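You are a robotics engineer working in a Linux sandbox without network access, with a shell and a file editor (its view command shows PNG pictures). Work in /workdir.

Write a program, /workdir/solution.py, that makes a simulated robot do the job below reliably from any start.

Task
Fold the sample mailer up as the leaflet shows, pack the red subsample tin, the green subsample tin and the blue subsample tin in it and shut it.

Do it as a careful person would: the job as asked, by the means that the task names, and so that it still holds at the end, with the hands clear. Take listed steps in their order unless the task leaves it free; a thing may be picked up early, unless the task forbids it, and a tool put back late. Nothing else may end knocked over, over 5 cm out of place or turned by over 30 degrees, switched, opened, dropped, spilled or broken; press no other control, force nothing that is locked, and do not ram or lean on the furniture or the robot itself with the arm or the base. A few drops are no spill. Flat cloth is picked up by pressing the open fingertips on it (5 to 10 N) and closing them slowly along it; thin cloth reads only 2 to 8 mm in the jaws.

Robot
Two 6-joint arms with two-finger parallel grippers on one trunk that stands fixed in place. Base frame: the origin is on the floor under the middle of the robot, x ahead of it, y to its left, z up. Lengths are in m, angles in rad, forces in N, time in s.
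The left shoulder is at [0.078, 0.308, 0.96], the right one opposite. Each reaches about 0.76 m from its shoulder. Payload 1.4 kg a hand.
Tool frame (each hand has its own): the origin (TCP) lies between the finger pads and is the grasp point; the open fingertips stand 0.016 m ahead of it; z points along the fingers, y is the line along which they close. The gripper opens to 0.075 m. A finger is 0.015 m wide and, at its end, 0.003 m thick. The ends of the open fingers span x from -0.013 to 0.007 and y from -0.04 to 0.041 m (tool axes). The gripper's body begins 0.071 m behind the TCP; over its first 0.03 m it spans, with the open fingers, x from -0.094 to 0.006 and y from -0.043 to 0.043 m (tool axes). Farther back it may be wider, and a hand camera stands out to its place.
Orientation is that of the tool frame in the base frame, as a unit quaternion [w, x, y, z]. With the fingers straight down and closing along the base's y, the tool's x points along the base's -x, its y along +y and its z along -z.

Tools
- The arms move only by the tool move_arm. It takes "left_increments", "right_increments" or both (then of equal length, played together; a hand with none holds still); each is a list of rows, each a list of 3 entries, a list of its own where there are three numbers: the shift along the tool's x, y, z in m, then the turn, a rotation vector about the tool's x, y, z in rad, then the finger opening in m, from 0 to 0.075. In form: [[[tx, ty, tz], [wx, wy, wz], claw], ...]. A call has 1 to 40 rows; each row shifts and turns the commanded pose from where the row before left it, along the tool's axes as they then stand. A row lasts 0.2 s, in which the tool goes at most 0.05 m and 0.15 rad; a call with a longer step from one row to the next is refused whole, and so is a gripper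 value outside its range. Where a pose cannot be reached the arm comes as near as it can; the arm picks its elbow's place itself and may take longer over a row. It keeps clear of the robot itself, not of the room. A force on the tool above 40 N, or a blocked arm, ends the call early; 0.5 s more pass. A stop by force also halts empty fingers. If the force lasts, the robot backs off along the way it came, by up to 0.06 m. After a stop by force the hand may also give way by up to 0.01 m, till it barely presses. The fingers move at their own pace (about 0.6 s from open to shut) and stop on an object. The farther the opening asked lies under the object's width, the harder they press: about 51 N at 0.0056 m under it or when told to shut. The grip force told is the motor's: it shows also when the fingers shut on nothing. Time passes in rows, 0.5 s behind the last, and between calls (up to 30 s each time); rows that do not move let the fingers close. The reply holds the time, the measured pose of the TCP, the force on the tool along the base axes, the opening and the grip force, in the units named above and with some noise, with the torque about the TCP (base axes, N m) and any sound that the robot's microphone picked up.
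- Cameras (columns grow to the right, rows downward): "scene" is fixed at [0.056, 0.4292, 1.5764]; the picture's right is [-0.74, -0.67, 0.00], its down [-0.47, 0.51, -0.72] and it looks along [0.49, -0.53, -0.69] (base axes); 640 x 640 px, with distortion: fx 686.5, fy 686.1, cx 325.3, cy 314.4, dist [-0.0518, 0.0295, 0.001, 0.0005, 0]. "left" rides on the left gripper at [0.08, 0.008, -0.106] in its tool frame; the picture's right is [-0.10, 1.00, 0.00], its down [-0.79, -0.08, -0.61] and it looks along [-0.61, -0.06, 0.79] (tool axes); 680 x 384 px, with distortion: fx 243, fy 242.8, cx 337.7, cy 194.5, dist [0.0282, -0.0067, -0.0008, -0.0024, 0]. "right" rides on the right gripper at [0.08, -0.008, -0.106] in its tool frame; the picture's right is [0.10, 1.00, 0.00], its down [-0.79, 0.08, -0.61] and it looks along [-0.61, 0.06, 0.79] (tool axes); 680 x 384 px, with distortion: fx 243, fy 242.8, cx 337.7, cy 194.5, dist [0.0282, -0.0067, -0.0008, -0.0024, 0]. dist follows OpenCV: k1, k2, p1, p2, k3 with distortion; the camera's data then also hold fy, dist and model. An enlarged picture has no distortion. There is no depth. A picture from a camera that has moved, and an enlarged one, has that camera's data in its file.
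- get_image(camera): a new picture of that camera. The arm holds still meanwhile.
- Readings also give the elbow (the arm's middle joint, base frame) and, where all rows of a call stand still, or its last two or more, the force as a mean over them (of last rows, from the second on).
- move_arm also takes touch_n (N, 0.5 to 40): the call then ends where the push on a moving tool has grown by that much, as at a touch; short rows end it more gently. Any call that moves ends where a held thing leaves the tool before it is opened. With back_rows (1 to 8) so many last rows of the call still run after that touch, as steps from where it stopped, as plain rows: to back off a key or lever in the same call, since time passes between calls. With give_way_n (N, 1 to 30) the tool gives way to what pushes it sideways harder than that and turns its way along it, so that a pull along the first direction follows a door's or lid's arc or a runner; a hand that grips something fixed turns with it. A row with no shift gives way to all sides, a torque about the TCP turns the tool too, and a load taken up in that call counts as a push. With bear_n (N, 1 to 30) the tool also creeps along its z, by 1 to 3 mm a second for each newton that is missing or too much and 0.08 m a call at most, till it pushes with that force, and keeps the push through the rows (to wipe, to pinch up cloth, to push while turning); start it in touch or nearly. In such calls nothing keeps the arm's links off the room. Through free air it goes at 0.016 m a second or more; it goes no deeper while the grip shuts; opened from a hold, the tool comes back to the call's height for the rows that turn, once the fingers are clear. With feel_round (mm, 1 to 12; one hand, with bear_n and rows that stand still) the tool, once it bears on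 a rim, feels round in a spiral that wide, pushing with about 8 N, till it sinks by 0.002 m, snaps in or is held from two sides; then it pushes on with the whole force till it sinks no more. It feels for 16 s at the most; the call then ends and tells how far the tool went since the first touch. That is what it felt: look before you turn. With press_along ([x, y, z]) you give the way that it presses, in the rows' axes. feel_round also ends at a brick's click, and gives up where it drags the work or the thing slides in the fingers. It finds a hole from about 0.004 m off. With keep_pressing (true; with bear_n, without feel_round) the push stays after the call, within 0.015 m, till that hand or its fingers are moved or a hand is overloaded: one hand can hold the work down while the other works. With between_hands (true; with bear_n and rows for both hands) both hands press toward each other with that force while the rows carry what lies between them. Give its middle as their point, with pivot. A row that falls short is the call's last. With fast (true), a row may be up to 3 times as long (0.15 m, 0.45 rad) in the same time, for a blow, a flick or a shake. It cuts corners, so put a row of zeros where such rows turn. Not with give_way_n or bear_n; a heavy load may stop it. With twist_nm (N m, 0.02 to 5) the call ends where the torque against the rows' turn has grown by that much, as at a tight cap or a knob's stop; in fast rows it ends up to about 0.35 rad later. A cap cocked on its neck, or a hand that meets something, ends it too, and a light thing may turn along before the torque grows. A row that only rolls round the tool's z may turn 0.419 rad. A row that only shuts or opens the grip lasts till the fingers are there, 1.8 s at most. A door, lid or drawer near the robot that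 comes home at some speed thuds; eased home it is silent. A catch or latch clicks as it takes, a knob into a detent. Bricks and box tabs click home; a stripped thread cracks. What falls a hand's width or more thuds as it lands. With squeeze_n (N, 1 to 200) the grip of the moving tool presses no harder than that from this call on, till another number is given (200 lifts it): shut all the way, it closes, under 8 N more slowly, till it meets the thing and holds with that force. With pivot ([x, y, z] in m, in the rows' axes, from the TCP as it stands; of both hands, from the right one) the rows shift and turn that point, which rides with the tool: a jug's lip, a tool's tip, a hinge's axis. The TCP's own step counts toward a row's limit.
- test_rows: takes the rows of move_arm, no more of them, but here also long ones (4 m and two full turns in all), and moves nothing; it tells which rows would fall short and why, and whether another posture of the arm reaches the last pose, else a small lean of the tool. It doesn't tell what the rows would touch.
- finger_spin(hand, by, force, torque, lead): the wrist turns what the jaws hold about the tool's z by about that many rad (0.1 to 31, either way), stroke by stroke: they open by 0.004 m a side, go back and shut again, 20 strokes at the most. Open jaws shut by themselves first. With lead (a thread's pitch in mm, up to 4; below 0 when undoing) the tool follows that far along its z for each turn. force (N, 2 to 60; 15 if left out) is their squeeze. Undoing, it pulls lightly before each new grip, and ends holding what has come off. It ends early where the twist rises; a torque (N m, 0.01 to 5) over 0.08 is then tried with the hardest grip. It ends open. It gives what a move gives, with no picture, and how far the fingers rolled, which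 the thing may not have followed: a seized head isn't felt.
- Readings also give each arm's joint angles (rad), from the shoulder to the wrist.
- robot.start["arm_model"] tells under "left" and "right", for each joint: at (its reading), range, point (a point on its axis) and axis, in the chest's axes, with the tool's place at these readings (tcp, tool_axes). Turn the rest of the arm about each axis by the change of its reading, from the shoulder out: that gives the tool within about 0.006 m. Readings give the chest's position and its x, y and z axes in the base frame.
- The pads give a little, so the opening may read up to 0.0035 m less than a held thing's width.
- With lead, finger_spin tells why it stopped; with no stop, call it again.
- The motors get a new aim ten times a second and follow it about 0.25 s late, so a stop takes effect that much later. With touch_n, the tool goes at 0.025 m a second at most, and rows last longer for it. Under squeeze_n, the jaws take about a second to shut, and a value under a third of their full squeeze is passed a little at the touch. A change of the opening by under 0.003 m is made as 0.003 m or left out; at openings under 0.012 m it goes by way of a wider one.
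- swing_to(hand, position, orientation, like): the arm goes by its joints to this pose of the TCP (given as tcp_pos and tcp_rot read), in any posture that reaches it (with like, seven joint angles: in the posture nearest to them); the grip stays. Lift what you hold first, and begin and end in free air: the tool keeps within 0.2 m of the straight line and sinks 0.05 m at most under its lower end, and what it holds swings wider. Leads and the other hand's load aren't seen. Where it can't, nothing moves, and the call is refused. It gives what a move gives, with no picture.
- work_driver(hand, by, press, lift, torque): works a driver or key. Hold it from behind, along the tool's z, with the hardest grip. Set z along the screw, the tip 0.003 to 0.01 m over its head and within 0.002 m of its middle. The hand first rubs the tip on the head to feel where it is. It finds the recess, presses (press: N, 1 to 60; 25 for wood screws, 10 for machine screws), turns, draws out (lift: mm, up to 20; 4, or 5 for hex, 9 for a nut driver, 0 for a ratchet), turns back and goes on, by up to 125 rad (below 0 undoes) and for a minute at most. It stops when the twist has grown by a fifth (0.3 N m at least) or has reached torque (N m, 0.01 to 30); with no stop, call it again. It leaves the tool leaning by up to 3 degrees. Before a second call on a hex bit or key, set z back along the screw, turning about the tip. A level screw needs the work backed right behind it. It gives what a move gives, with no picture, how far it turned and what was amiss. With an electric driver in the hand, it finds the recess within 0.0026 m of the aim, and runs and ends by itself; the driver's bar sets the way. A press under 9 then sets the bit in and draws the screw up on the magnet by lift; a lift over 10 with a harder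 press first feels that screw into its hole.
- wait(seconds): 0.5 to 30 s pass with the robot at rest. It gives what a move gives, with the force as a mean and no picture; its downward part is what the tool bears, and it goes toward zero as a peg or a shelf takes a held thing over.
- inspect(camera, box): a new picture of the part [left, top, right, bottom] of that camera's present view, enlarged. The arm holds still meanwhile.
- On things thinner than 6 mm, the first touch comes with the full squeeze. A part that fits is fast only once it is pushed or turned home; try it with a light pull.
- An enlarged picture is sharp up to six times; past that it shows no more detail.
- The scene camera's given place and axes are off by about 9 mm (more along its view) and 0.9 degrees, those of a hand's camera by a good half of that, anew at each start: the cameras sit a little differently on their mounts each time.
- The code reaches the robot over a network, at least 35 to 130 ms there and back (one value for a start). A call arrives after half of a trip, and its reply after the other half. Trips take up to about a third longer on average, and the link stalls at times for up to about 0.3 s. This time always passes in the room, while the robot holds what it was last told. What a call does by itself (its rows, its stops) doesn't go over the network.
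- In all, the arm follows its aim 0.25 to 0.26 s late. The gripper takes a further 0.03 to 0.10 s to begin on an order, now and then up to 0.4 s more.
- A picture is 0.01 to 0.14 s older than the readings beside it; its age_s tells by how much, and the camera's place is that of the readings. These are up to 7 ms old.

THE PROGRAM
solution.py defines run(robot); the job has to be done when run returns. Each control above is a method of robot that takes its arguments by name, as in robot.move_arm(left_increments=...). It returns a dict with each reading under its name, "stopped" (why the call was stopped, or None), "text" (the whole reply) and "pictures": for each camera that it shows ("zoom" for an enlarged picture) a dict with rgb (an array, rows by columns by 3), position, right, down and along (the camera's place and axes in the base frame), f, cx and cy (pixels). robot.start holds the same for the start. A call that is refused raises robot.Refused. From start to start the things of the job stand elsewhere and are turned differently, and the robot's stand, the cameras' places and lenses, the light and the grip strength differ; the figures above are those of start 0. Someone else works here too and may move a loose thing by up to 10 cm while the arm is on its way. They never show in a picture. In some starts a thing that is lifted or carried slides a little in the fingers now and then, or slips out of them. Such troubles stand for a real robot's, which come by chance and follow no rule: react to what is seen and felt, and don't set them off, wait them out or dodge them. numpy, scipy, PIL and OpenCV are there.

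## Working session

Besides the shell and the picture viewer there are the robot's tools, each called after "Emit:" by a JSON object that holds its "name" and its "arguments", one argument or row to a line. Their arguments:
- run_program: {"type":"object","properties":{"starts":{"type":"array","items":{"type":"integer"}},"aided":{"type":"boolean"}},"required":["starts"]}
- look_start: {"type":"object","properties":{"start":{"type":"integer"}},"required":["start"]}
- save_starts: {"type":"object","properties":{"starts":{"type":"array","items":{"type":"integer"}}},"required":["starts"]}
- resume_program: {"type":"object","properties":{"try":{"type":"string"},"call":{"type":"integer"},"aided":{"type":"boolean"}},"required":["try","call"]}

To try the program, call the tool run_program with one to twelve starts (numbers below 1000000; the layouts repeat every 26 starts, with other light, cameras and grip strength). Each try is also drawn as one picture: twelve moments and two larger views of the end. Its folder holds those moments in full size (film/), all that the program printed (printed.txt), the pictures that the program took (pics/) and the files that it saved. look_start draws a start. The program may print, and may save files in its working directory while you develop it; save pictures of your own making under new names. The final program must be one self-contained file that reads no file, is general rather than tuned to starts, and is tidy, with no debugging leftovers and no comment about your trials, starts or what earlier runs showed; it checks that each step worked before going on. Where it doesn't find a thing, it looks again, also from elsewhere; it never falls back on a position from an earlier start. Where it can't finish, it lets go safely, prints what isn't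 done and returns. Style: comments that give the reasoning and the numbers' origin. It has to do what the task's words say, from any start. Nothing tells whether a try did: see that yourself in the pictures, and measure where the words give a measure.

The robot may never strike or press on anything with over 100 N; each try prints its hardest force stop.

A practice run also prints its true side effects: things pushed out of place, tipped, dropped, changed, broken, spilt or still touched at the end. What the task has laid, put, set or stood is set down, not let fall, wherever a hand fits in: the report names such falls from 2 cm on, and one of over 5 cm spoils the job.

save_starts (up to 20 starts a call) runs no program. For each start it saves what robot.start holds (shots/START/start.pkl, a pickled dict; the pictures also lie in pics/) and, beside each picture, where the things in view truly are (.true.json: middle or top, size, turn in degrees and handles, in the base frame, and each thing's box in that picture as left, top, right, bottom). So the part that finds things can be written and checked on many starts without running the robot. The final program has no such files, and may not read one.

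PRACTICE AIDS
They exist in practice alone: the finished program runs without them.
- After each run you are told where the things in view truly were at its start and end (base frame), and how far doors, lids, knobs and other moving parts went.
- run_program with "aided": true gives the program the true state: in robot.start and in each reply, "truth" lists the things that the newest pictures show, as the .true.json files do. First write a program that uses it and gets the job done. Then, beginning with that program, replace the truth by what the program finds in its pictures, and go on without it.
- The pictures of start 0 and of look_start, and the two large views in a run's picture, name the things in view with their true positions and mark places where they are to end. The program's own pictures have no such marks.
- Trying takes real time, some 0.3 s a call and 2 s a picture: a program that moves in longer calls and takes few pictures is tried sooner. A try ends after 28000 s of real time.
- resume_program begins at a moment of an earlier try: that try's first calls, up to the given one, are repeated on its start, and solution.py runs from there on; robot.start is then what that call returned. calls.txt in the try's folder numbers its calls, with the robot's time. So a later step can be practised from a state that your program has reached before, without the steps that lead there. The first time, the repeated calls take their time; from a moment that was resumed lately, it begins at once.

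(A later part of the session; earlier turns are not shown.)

```bash
cd /workdir && wc -l src/*.py dev.py mock.py && cat src/a_arm.py
```

```text
   382 src/a_arm.py
   243 src/b_cal.py
   123 src/c_mailer.py
     3 src/d_see.py
   168 src/dev.py
   610 src/e_hands.py
   255 src/f_job.py
    78 mock.py
  1862 totalwc: dev.py: No such file or directory
```

```bash
cd /workdir && cat src/e_hands.py
```

```text
# ---------------------------------------------------------------- folding
#
# Card springs back. Measured on this mailer, a crease that was bent to 38, 75, 108, 136 and 160
# degrees comes to rest at 13, 32, 54, 69 and 84, and some 9 degrees further if it was held there for
# five seconds. So every fold is overbent. A long crease takes up to 0.25 N m while the whole mailer
# slides under 0.2 N, so one hand always holds it down. The hands' leans and spins in the tables
# below lie midway in the corridors where they clear the card, the table and each other.

def jaw_line(axes, way):
    """The direction from the middle of the jaws to the finger that lies more to this way."""
    return axes[:, 1] * np.sign(axes[:, 1] @ way)


def fork(mailer, axes, depth, push, u, opening):
    """The aim that has the near one of two open fingers depth mm under the front wall's edge."""
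    tip = mailer.on("front", u, -109.3, -1.4) + depth / 1000 * axes[:, 2]
    lowest = TABLE - 0.001 + 0.006 * abs(axes[2, 0]) + 0.0025 * abs(axes[2, 1])     # grazing the table
    tip -= axes[:, 2] * max(0, lowest - tip[2]) / -axes[2, 2]
    return Aim(tip + jaw_line(axes, mailer.axes[:, 1]) * opening / 2, axes, opening, push)


def astride(mailer, side, point, lean_u, lean_v, opening, finger, push=(0, 0, 0)):
    """The aim that has the outer (1) or inner (-1) finger at a point of a side flap."""
    axes = mailer.hand(0, side * lean_u, lean_v)
    return Aim(point - finger * jaw_line(axes, side * mailer.axes[:, 0]) * opening / 2, axes, opening, push)


# The middles of the flat blank's outer panels (mm).
PRESS_SPOTS = [(0, -80), (0, 232)] + mirrored([(113, -78), (182, 0), (113, 78), (104, 165)])


class Folder:
    """The two hands' moves on the mailer. Each starts and ends where the hands can see it."""

    def __init__(self, robot):
        self.robot, self.rig = robot, Rig(robot)
        self.arms = self.rig.arms
        self.home = Mailer([0.40, -0.03, TABLE], -90)   # where the mailer is to stand
        self.mailer = None                              # how it was last seen
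        self.edge = None                                # x of the table's front edge
        self.holder = None                              # the hand that holds it down
        self.latched = set()

    # -- looking and holding

    def station(self, hand):
        """Where a hand waits: out of the way, with the whole mailer beside the fingers in its picture."""
        side, square = self.arms[hand].side, Mailer(self.home.centre, -90)
        return Aim(square.at(side * 255, -70, 185), square.hand(-side * 10, side * 10, -5), 0.02)

    def stand_back(self, *hands):
        goals = {hand: self.station(hand) for hand in hands
                 if np.linalg.norm(self.arms[hand].aim.tip - self.station(hand).tip) > 0.002}
        if goals:
            self.rig.travel(goals, hold=1)

    def look(self, expected=(), stay=()):
        """Measure the mailer anew. The angles just worked on are sought widely about the expected ones."""
        self.stand_back(*(hand for hand in HANDS if hand != self.holder and hand not in stay))
        guess = self.mailer.folded(dict(expected))
        views = [Sight(self.robot, arm, guess.corners()).view for arm in self.arms.values()]
        self.mailer = self.measure(views, guess, dict(expected))
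        return self.mailer

    def press_down(self, u, v, lean_u, lean_v, opening, force, expected=()):
        """Pin the flat card to the table with the left fingertips."""
        mailer, axes = self.mailer, self.mailer.hand(-90, lean_u, lean_v)
        touch = Aim(mailer.at(u, v, 2.8 + 6 * abs(axes[2, 0]) + 2.5 * abs(axes[2, 1])), axes, opening)
        if not self.holder:
            self.rig.travel({"left": touch.shifted(0.06 * UP)})
        elif np.linalg.norm(self.arms["left"].aim.tip - touch.tip) > 0.008:
            self.lift_holder(touch.shifted(0.035 * UP), step=0.01)
        else:
            return mailer
        self.rig.move({"left": touch.shifted(0.007 * UP)}, step=0.008)
        self.rig.settle("left")
        self.rig.move({"left": [touch, touch.but(push=-force * UP)]}, step=0.005)
        self.holder = "left"
        return self.look(expected)

    def lift_holder(self, *path, step=0.02):
        hand, self.holder = self.holder, None
        eased = self.arms[hand].aim.but(push=(0, 0, 0))
        self.rig.move({hand: [eased, eased.shifted(0.007 * UP), *path]}, step=step)

    def hold_wall(self, hand, upright=88):
        """Pinch the front wall, stand it up, draw the mailer home and press the wall on the table."""
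        if self.holder == hand:
            return self.mailer
        if self.holder:
            self.let_go()
            self.look({"front": self.mailer.angles["front"] - 30 * (not self.latched)})
        side, mailer = self.arms[hand].side, self.mailer

        def pinch(angle, opening=0.0, force=0, height=35, place=mailer):
            axes = rot(place.axes[:, 0], 90 - angle) @ place.hand(side * 90, side * 28)
            return Aim(place.folded({"front": angle}).on("front", side * 62, -51.5 - height), axes, opening, -force * UP)

        # Leaning by over 28 degrees, the hand would come close to the robot's shelf.
        angle = max(mailer.angles["front"], 62)
        astride_it = pinch(angle, 0.044).but(tip=pinch(mailer.angles["front"], height=46).tip)
        self.rig.travel({hand: astride_it.drawn_back(0.05)})
        self.rig.move({hand: astride_it.drawn_back(0.02)}, step=0.015)
        self.rig.settle(hand)
        self.rig.move({hand: astride_it.drawn_back(-0.012)}, step=0.008)
        self.rig.settle(hand)
        self.rig.move({hand: [pinch(angle, 0.02), pinch(angle)]}, hold=4, squeeze_n=200)
        self.holder = hand
        if np.linalg.norm(mailer.centre - self.home.centre) > 0.008 or abs(mailer.yaw - self.home.yaw) > 3:
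            self.rig.move({hand: pinch(angle, place=self.home)}, step=0.01, swing=0.04)
            self.mailer = mailer.placed(self.home)
        self.rig.move({hand: [pinch(to, force=force, place=self.mailer) for to, force in
                              ((angle, 4), ((angle + upright) / 2, 8), (upright, 10), (upright, 18))]}, swing=0.06)
        return self.look({"front": upright})

    def let_go(self):
        hand, self.holder = self.holder, None
        eased = self.arms[hand].aim.but(push=(0, 0, 0))
        opened = eased.but(opening=0.025)
        self.rig.move({hand: eased})
        self.rig.move({hand: opened}, hold=1)
        self.rig.move({hand: [opened.shifted(0.05 * UP),
                              opened.shifted(self.mailer.axes @ [0.12 * self.arms[hand].side, -0.03, 0.07])]})

    def back_off(self):
        """After a mishap, take all load off, open the fingers and draw both hands out the way they point."""
        self.holder = None
        for hand, arm in self.arms.items():
            if np.linalg.norm(arm.tip - self.station(hand).tip) > 0.02:
                here = Aim(arm.tip, arm.axes, min(max(arm.width + 0.012, 0.025), 0.075))
                for aim in (here, here.drawn_back(0.025), here.drawn_back(0.06)):
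                    try:
                        self.rig.move({hand: aim}, hold=1, squeeze_n=200)
                    except Trouble:
                        pass

    # -- the flat blank

    def slide(self, goal):
        """Press both hands on the blank and take it as far toward a pose as one stroke can.

        Fingertips grip card little better than the table does. The blank follows them by some
        85 percent, and turns only if they are far apart and each on a small panel.
        """
        mailer = self.mailer

        def way(hand, spot, share):
            arm, aims = self.arms[hand], []
            for part in np.linspace(0, share, 6):
                tip = mailer.toward(goal, part).at(*spot, 3.5)
                lean = np.interp(np.linalg.norm((tip - arm.foot)[:2]), (0.42, 0.62), (0, 34))
                aims.append(Aim(tip, rot("x", arm.side * 10) @ arm.leaning_back(tip, lean), 0))
            return aims

        def can_go(hand, aims):
            lifted = [aim.shifted(0.04 * UP) for aim in (aims[0], aims[-1])]
            return (min(aim.tip[0] for aim in aims) > max(self.edge + 0.03, 0.29)
                    and self.arms[hand].reaches([lifted[0], *aims[::5], lifted[1]], 0.1))

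        def gap(pair):
            return min(left.tip[1] - right.tip[1] for left, right in zip(*pair))

        for share in (1, 0.7, 0.5, 0.35, 0.2):
            ways = [[aims for aims in (way(hand, spot, share) for spot in PRESS_SPOTS) if can_go(hand, aims)]
                    for hand in HANDS]
            pair = max(itertools.product(*ways), key=gap, default=None)
            if pair and gap(pair) > 0.19:
                break
        else:
            raise Trouble("the blank lies out of reach")
        ways = dict(zip(HANDS, pair))
        self.rig.travel({hand: aims[0].shifted(0.04 * UP) for hand, aims in ways.items()})
        self.rig.move({hand: [aims[0].shifted(0.008 * UP), aims[0], aims[0].but(push=-8 * UP)]
                       for hand, aims in ways.items()}, step=0.008)
        self.rig.move({hand: [aim.but(push=-8 * UP + 3 * unit(drag + 1e-9)) for aim, drag in
                              zip(aims, np.gradient([aim.tip for aim in aims], axis=0))]
                       for hand, aims in ways.items()}, step=0.012)
        self.rig.move({hand: [aims[-1], aims[-1].shifted(0.04 * UP)] for hand, aims in ways.items()})
        self.mailer = mailer.toward(goal, 0.85 * share)
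        self.look()

    def pry(self, hand, heel, way, spin, span, top, late_force):
        """Stand a flat flap's edge off the table, so that a finger fits under it.

        One finger pins the card beside the crease, the other bears on the flap's cut
        edge, and the hand tips back over the first.
        """
        mailer = self.mailer
        way, upright = mailer.axes @ [*way, 0.0], mailer.hand(spin)
        toe, wide = np.sign(upright[:, 1] @ way), span + 8

        def aim(lean, force=0, z=2.8, span=span, opening=wide):
            axes = rot(np.cross(way, UP), lean) @ upright
            tip = mailer.at(*heel, z + 2.5 * max(0, sin(lean))) + toe * span / 2000 * axes[:, 1]
            return Aim(tip, axes, opening / 1000, -force * UP)

        level = -2.3    # the outer finger stands on the table, a card's thickness lower
        self.rig.travel({hand: aim(level, z=50, span=wide)})
        self.rig.move({hand: aim(level, z=12, span=wide)})
        self.rig.settle(hand)
        self.rig.move({hand: [aim(level, span=wide), aim(level, 18, span=wide)]}, step=0.005)
        self.rig.move({hand: aim(level, 18, opening=0)}, hold=5, squeeze_n=12)
        self.rig.move({hand: [aim(20, 18, span=span - 4, opening=0),
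                              aim(top, late_force, span=span - 4, opening=0)]}, swing=0.05)
        self.rig.move({hand: aim(top, late_force, span=span - 4)}, hold=3, squeeze_n=200)
        self.rig.move({hand: [aim(top, z=3, span=wide), aim(top / 2, z=30, span=wide), aim(0, z=60, span=wide)]})

    def pry_side(self, hand):
        side = self.arms[hand].side
        self.pry(hand, (side * 157, -24), (side, 0), 0, 58, 38, 11)
        self.look({f"{hand} inner": 12})

    def pry_front(self):
        self.pry("right", (35, -42), (0, -1), 90, 67, 22, 18)
        self.look({"front": 7})

    def crack_back(self):
        """Pin the back wall and lift the base by its front wall, which leaves the back wall at 30 degrees."""
        mailer = self.press_down(-45, 85, -22, 0, 0.03, 20)
        across, back = mailer.axes[:, 0], mailer.axes[:, 1]
        axes, hinge = mailer.hand(90, 8, -25), mailer.at(0, 51.5, 1.4)

        def lift(angle, front, effort=1):
            tilted, tilt = mailer.folded({"front": front}), rot(across, -angle)
            tilted.frames["base"] = tilt @ mailer.axes, hinge + tilt @ (mailer.at(0, 0, 1.4) - hinge)
            edge = tilted.on("front", 65, -109.3)
            inward = unit(mailer.at(65, 51.5, 0) - edge)
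            push = np.interp(angle, (25, 60), (2.5, 0.8)) * inward + np.interp(angle, (10, 30), (2.2, 1.2)) * np.cross(across, inward)
            return fork(tilted, axes, 16, effort * push, 65, 0.04)

        front = mailer.angles["front"]
        under = lift(0, front, 0)
        before = under.shifted(-0.012 * back)
        self.rig.travel({"right": before.shifted(0.05 * UP)})
        self.rig.move({"right": before.shifted(0.006 * UP)})
        self.rig.settle("right")
        self.rig.move({"right": [before, under, under.but(push=2.5 * back)]}, step=0.004)
        self.rig.move({"right": [lift(0, angle) for angle in (front + 4, max(front + 5, 15), max(front + 6, 22))]}, step=0.006)
        self.rig.move({"right": [lift(angle, 22) for angle in (3, 10, 20, 30, 40, 50, 60, 72)]}, step=0.01)
        out = lift(30, front, 0)
        self.rig.move({"right": [lift(72, 20, 0), lift(50, 15, 0), out, out.shifted(-0.025 * back),
                                 out.shifted(0.05 * UP - 0.025 * back)]}, step=0.02)
        self.stand_back("right")
        # Bent like this, the blank would lie as well on its lid: the left hand puts the base down.
        self.press_down(-38, 24, -22, 0, 0.036, 22, {"back": 26, "front": 10})

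    # -- front and back wall

    def raise_front(self):
        """Hook a finger under the front wall and swing it to 104 degrees; it comes to rest at 50."""
        mailer = self.press_down(-38, 24, -22, 0, 0.036, 22)
        back, first, opening = mailer.axes[:, 1], mailer.angles["front"], 0.026

        def swing(angle, effort=1):
            bent = mailer.folded({"front": angle})
            room = bent.on("front", 40, -109.3)[0] - 0.235      # between the hand's camera and the robot's shelf
            axes = mailer.hand(90, np.interp(angle, (40, 90), (12, 28)), -np.interp(room, (0.04, 0.085), (20, 40)))
            push = effort * bent.frame("front")[0] @ [0, np.interp(angle, (20, 50), (1.5, 0)),
                                                      np.interp(angle, (first, first + 10, first + 40), (1.5, 3.5, 3.2))]
            at_edge = fork(bent, axes, np.interp(angle, (10, 50), (8, 10)), push, 40, opening)
            on_face = Aim(bent.on("front", 40, -99.5, -1.4) + jaw_line(axes, back) * opening / 2, axes, opening, push)
            return at_edge.toward(on_face, np.interp(angle, (40, 55), (0, 1)))

        under = swing(first, 0)
        before = under.shifted(-0.014 * back)
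        self.rig.travel({"right": before.shifted(0.07 * UP)})
        self.rig.move({"right": before.shifted(0.006 * UP)})
        self.rig.settle("right")
        self.rig.move({"right": [before, under, under.but(push=1.5 * back)]}, step=0.004)
        if self.rig.crank("right", swing, first, 50) > 40:
            self.rig.crank("right", swing, 50, 104, lead=16)
            self.rig.move({"right": [swing(angle, 0) for angle in (90, 70, 55)]}, step=0.015)
        out = swing(40, 0)
        self.rig.move({"right": [out, out.shifted(-0.015 * back), out.shifted(0.04 * UP - 0.015 * back)]}, step=0.015)
< truncated lines 277-367 >
...(110, 80, 42, -26), (138, 80, 38, -30)

        def push(angle, force=1.6, gap=0.0):
            bent, (angles, *columns) = mailer.folded({name: angle}), zip(*table)
            spin, lean_u, lean_v = (np.interp(angle, angles, column) for column in columns)
            aim = touching(bent, name, side * 122, 73.5 if wall == "back" else -73.5,
                           mailer.hand(side * spin, side * lean_u, lean_v), force)
            return aim.shifted(-gap * bent.normal(name))

        near = push(first, 0, 0.009)
        self.rig.travel({hand: near.shifted(0.07 * outward + 0.02 * UP)})
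        self.rig.move({hand: [near.shifted(0.04 * outward + 0.01 * UP), near]})
        self.rig.crank(hand, push, first, top, lead=20, most=2.5)
        self.robot.wait(seconds=6)
        out = push(top - 62, 0)
        self.rig.move({hand: [push(top - 25, 0), push(top - 45, 0), out, out.shifted(0.04 * outward),
                              out.shifted(0.08 * outward + 0.05 * UP)]}, step=0.02)
        self.look({name: 0.57 * top})

    def raise_side(self, hand):
        """Hook a finger under a side flap and stand it up; it comes to rest at 47 degrees."""
        mailer, side = self.hold_wall(OTHER[hand]), self.arms[hand].side
        outer, top, inner = (f"{hand} {part}" for part in ("outer", "top", "inner"))
        first, outward = max(mailer.angles[outer], 0), side * mailer.axes[:, 0]
        tipped = mailer.rolled(hand) - mailer.angles[outer]

        def swing(angle, effort=1):
            bent = mailer.folded({outer: angle, top: np.interp(angle - first, (0, 25), (0, 8 * effort)),
                                  inner: np.interp(angle - first, (0, 4, 25), (tipped, tipped + 10, 18 + 7 * effort))})
            push = effort * bent.frame(inner)[0] @ [-side * np.interp(angle, (8, 25), (0.8, -0.3)), 0, 1.2]
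            edge = bent.on(inner, side * 213.7, -18, -1.4)
            under = edge + min(0.012, (edge[2] - TABLE - 0.003) / cos(48)) * mailer.hand(0, side * 48)[:, 2]
            on_face = astride(mailer, side, bent.on(inner, side * 197, -18, -1.4), 48,
                              np.interp(angle, (30, 80), (0, -35)), 0.044, 1, push)
            return astride(mailer, side, under, 48, 0, 0.044, 1, push).toward(on_face, np.interp(angle, (10, 28), (0, 1)))

        under = swing(first, 0)
        before = under.shifted(0.022 * outward)
        self.rig.travel({hand: before.shifted(0.04 * UP)})
        self.rig.move({hand: before.shifted(0.005 * UP)})
        self.rig.settle(hand)
        self.rig.move({hand: [before, under]}, step=0.006)
        self.rig.crank(hand, swing, first, max(28, first + 4), lead=7, most=2)
        self.rig.crank(hand, swing, max(28, first + 4), 92, lead=14, most=2)
        self.robot.wait(seconds=3)
        self.rig.move({hand: [swing(75, 0.5), swing(58, 0), swing(42, 0), swing(42, 0).drawn_back(0.035)]}, step=0.015)
        self.look({outer: 47, top: 3, inner: 16})

    def roll_side(self, hand):
        """Roll the inner wall over the ears into the box, then lever its tab into the slot."""
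        mailer, side = self.hold_wall(OTHER[hand]), self.arms[hand].side
        outer, top, inner = (f"{hand} {part}" for part in ("outer", "top", "inner"))

        def roll(total, gap=0):
            # Pushed close to its crease, the inner wall takes the other two panels along before it bends.
            def at(*values):
                return np.interp(total, (66, 124, 156, 180, 204, 230), values)
            wall, rim = at(47, 92, 92, 91, 90, 89), at(3, 9, 36, 56, 76, 82)
            bent = mailer.folded({outer: wall, top: rim, inner: total - wall - rim})
            push = bent.frame(inner)[0] @ [side * at(0, 0.3, 1.6, 2, 2, 1.4), 0, at(0, 1.5, 3.8, 3.8, 3.6, 2.2)]
            point = bent.on(inner, side * at(170, 170, 170, 171, 173, 186), -18, -1.4 - gap) + 0.002 * UP
            return astride(mailer, side, point, at(48, 44, 28, 18, 16, 8), at(-10, -35, -31, -29, -29, -27),
                           at(0.04, 0.04, 0.04, 0.04, 0.04, 0.038), -1, push)

        self.rig.travel({hand: roll(66, 16).drawn_back(0.05)})
        self.rig.move({hand: [roll(66, 16), roll(66, 6)]}, step=0.015)
        for first, last in ((66, 124), (124, 160), (160, 204), (204, 230)):
            self.rig.crank(hand, roll, first, last, lead=24, most=3)
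        if self.look({outer: 89, top: 82, inner: 59}, stay=HANDS).angles[outer] > 75:
            self.latch(hand)
        upright = astride(self.mailer, side, self.mailer.at(side * 103.6, -18, 47), 0, -27, 0.0275, 1)
        self.rig.move({hand: self.arms[hand].aim.but(opening=0.026, push=(0, 0, 0))}, hold=2, squeeze_n=200)
        self.rig.move({hand: [upright, upright.shifted(0.035 * UP), upright.shifted(mailer.axes @ [side * 0.08, -0.02, 0.06])]}, step=0.02)
        self.look({outer: 90, top: 83, inner: 97} if hand in self.latched else {outer: 70, top: 45, inner: 45})

    def latch(self, hand):
        """Clamp the doubled side wall (85.1 to 94.6 mm from the middle, 61 high) and roll it inward till it clicks."""
        mailer, side, clicks = self.mailer, self.arms[hand].side, self.rig.clicks

        def deep(z, opening):
            return astride(mailer, side, mailer.at(side * 94.6, -18, z), 0, -27, opening, 1)

        def rolled(lean):
            depth = (14 + 9.5 * sin(lean)) / cos(lean)
            width = 9.5 * cos(lean) + depth * sin(lean)
            return astride(mailer, side, mailer.at(side * 85.1, -18, 61 - depth), -lean, -27, width / 1000, -1, -8 * UP).but(opening=0)

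        self.rig.move({hand: [deep(36, 0.028), deep(35, 0.016), deep(35, 0.0095).but(opening=0)]}, step=0.002, swing=0.05, hold=3)
        self.rig.move({hand: deep(35, 0.0095).but(opening=0.013)}, hold=1)
        self.rig.move({hand: deep(47, 0.0095).but(opening=0.013)}, step=0.005)
        self.rig.settle(hand)
        self.rig.move({hand: deep(47, 0.0095).but(opening=0)}, hold=6, squeeze_n=30)
        for lean in (14, 19, 24):
            self.rig.move({hand: rolled(lean)}, swing=0.04)
            if self.rig.clicks > clicks:
                self.latched.add(hand)
                return

    # -- the lid

    def bend_lid_back(self, hand):
        """Bend the lid backward, out of the wrists' way."""
        mailer, side = self.hold_wall(OTHER[hand]), self.arms[hand].side

        def push(angle, force=3, gap=0):
            bent = mailer.folded({"lid": -angle})
            axes = mailer.hand(side * 90, side * 32, np.interp(angle, (0, 55), (-38, -20)))
            return Aim(bent.on("lid", side * 52, 184.4, 3.9 + gap), axes, 0, -force * bent.normal("lid"))

        first = -mailer.angles["lid"]
        before = push(min(first, 0), 0, 40).shifted(0.04 * side * mailer.axes[:, 0])
        self.rig.travel({hand: before})
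        self.rig.move({hand: push(first, 0, 8)})
        self.rig.crank(hand, push, first, 56, lead=18, most=2)
        self.rig.move({hand: [push(35, 0), push(10, 0), before]})
        self.look({"lid": -18})

    def crack_wing(self, hand):
        """Pinch a wing and turn it about its crease; it comes to rest at 50 degrees."""
        mailer, side, name = self.hold_wall(OTHER[hand], 90), self.arms[hand].side, f"{hand} wing"

        def pinch(angle, lid, opening=0.0, depth=12):
            bent = mailer.folded({name: angle, "lid": lid})
            z, x = (bent.frame(name)[0] @ way for way in ([-side * cos(20), -sin(20), 0], [side * sin(20), -cos(20), 0]))
            return Aim(bent.on(name, side * (81.7 + depth), 167.4), np.c_[x, np.cross(z, x), z], opening)

        first, lid = max(mailer.angles[name], 6), max(mailer.angles["lid"], -14)
        round_it = pinch(first, lid, 0.045)
        self.rig.travel({hand: round_it.drawn_back(0.06).shifted(0.02 * UP)})
        self.rig.move({hand: [round_it.drawn_back(0.06), round_it]})
        self.rig.jaws(hand, 0.012, 2)
        self.rig.jaws(hand, 0, 4, squeeze_n=200)
        self.rig.move({hand: [pinch(angle, np.interp(angle, (first, 50), (lid, -4)))
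                              for angle in np.linspace(first, 98, 7)[1:]]}, swing=0.08)
        self.robot.wait(seconds=4)
        self.rig.move({hand: [pinch(80, -4), pinch(62, -4)]})
        self.rig.jaws(hand, 0.04, 2)
        self.rig.move({hand: pinch(62, -4, 0.04).drawn_back(0.06)})
        self.rig.travel({hand: pinch(15, -10, 0.056, 75)})
        self.look({name: 52, "lid": mailer.angles["lid"]})

    def fold_wing(self, hand):
        """Push a wing on round, then clamp it against the lid, so that it rests just inside square."""
        mailer, side, name = self.hold_wall(OTHER[hand], 90), self.arms[hand].side, f"{hand} wing"
        first, lid = mailer.angles[name], mailer.angles["lid"]
        axes = rot(mailer.axes[:, 0], -8) @ rot(UP, -side * 12) @ mailer.hand(side * 90, side * 68)
        back = jaw_line(axes, mailer.axes[:, 1])

        def push(angle, effort=1, gap=0):
            bent = mailer.folded({name: angle, "lid": lid + effort * np.interp(angle, (first, first + 15, max(90, first + 20), 120), (0, 4, 0, -4))})
            point = bent.on(name, side * np.interp(angle, (60, 120), (113.7, 117.7)), 165.4,
                            -1.4 - gap - np.interp(angle, (0, 90), (5, 0)))
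            force = effort * np.interp(angle, (first, first + 25), (0.5, 2))
            return Aim(point + 0.028 * back, axes, 0.056, force * bent.normal(name))

        def clamp(depth, opening):
            corner = mailer.on("lid", side * 83, 167.4, -2)
            return Aim(corner + (axes[:, 2] * depth - back * opening / 2) / 1000, axes, opening / 1000)

        near = push(first, 0, 8)
        self.rig.travel({hand: near.drawn_back(0.045).shifted(0.02 * UP)})
        self.rig.move({hand: [near.drawn_back(0.045), near]})
        for start, end in ((first, 95), (95, 128)):
            self.rig.crank(hand, push, start, end, lead=22, most=2.5)
        self.rig.move({hand: [clamp(36, 44), clamp(45, 36), clamp(48, 29)]}, step=0.005, hold=1)
        self.robot.wait(seconds=6)
        self.rig.move({hand: [clamp(45, 44), clamp(25, 58), clamp(-10, 62), clamp(-50, 62)]}, step=0.012)
        self.look({name: 96, "lid": lid})

    def crack_tuck(self, hand):
        """Pinch the tuck flap and turn it about its crease; it comes to rest at 50 degrees."""
        mailer, side = self.hold_wall(OTHER[hand], 90), self.arms[hand].side
        first, lid = mailer.angles["tuck"], mailer.angles["lid"]

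        def pinch(angle, lid, opening=0.0, askew=0):
            axes = rot(mailer.axes[:, 0], angle + lid + askew) @ mailer.hand(side * 90, side * 50)
            return Aim(mailer.folded({"tuck": angle, "lid": lid}).on("tuck", side * 45, 231.2), axes, opening)

        askew = max(0, 6 - first - lid)     # the hand cannot lean as far back as the lid does
        round_it = pinch(first, lid, 0.056, askew)
        self.rig.travel({hand: round_it.drawn_back(0.065).shifted(0.03 * side * mailer.axes[:, 0])})
        self.rig.move({hand: [round_it.drawn_back(0.065), round_it]})
        self.rig.move({hand: pinch(first + askew, lid, 0.012)})
        self.rig.jaws(hand, 0, 4, squeeze_n=200)
        self.rig.move({hand: [pinch(angle, min(lid, 76 - angle)) for angle in np.linspace(first + askew, 96, 7)[1:]]}, swing=0.08)
        self.robot.wait(seconds=4)
        self.rig.move({hand: [pinch(76, lid), pinch(54, lid)]})
        self.rig.jaws(hand, 0.04, 2)
        self.rig.move({hand: pinch(54, lid, 0.04).drawn_back(0.07)})
        self.look({"tuck": 50, "lid": lid})

    def shut(self):
        """Bend the tuck flap down, swing the lid over with it into the front wall, and press it home."""
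        if self.holder:
            self.let_go()
            self.look()
        mailer = self.mailer
        across, back = mailer.axes[:, 0], mailer.axes[:, 1]

        def on_tuck(lid, tuck, lean, opening, force=0.0, gap=0, tilt=0.0):
            axes = rot(across, lean) @ mailer.hand(90, 20)
            point = mailer.folded({"lid": lid, "tuck": tuck}).on("tuck", 12, 240.2, -1.4 - gap)
            return Aim(point + jaw_line(axes, back) * opening / 2, axes, opening, -force * rot(across, tilt) @ UP)

        def bend(tuck):
            # The lid stays about upright, so that the push goes down through it and does not shift the box.
            lid = np.interp(tuck, (first, first + 18, max(90, first + 20), 105, 125), (mailer.angles["lid"], -5, -1, 1, 4))
            return on_tuck(lid, tuck, np.interp(tuck, (first, 90), (14, 3)), 0.046, np.interp(tuck, (first, 100), (0.3, 3.8)))

        def fence(u, gap, force=0.0, z=36):
            axes = rot(UP, np.interp(u, (60, 120), (0, 15))) @ mailer.hand(0, -58)
            return Aim(mailer.at(-u, 58.9 + gap, z), axes, 0, -force * back)

        def on_lid(lid, lean, opening, force):
            axes = rot(across, lean) @ mailer.hand(90, 20)
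            point = mailer.folded({"lid": lid}).on("lid", 12, 179.4, -1.4)
            return Aim(point - jaw_line(axes, back) * opening / 2, axes, opening, -force * UP)

        first = mailer.angles["tuck"]
        near = on_tuck(mailer.angles["lid"], first, 14, 0.046, gap=8)
        self.rig.travel({"right": near.shifted(0.025 * UP + 0.15 * across - 0.02 * back)})
        self.rig.move({"right": [near.shifted(0.025 * UP), near]})
        self.rig.settle("right")
        self.rig.follow("right", [bend(tuck) for tuck in (65, 80, 90, 100, 108, 116, 120) if tuck > first + 5],
                        most=2.5, within=0.003, step=0.006)
        # Under 105 degrees the flap would land on the front wall instead of behind it.
        if self.look({"lid": 3, "tuck": 114}, stay=["right"]).angles["tuck"] < 105:
            raise Trouble("the tuck flap did not bend far enough")
        # The swing pushes the light box backward: the left hand stands behind it.
        way_in = [fence(150, 12, z=70), fence(110, 12, z=50), fence(60, 8, z=40), fence(12, 7)]
        self.rig.travel({"left": way_in[0]})
        self.rig.move({"left": way_in[1:]})
        self.rig.move({"left": [fence(12, 0), fence(12, 0, 0.8)]}, step=0.003)
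        for lids in ((12, 20), (27, 34), (42, 50), (57, 62), (69,)):
            self.rig.move({"right": [on_tuck(lid, 120, max(2, lid - 30), 0.039, 4.2, tilt=0.8 * lid) for lid in lids],
                           "left": fence(12, 0, np.interp(lids[-1], (30, 60), (0.8, 2)))}, step=0.005)
        self.rig.move({"right": [on_lid(71, 25, 0.042, 2), on_lid(73, 12, 0.045, 2), on_lid(75, 5, 0.048, 2)],
                       "left": [fence(12, 0, 0.5), fence(12, 6)]}, step=0.006)
        self.rig.move({"left": way_in[-2::-1]})
        self.rig.move({"right": [on_lid(80, 5, 0.048, 3), on_lid(90, 5, 0.048, 5), on_lid(92, 5, 0.048, 8)]}, step=0.005)
        self.robot.wait(seconds=12)
        eased = on_lid(90, 5, 0.048, 0)
        self.rig.move({"right": [eased, eased.shifted(0.01 * UP), eased.shifted(0.06 * UP)]}, step=0.01)
        self.look({"lid": 90, "tuck": 90})
```

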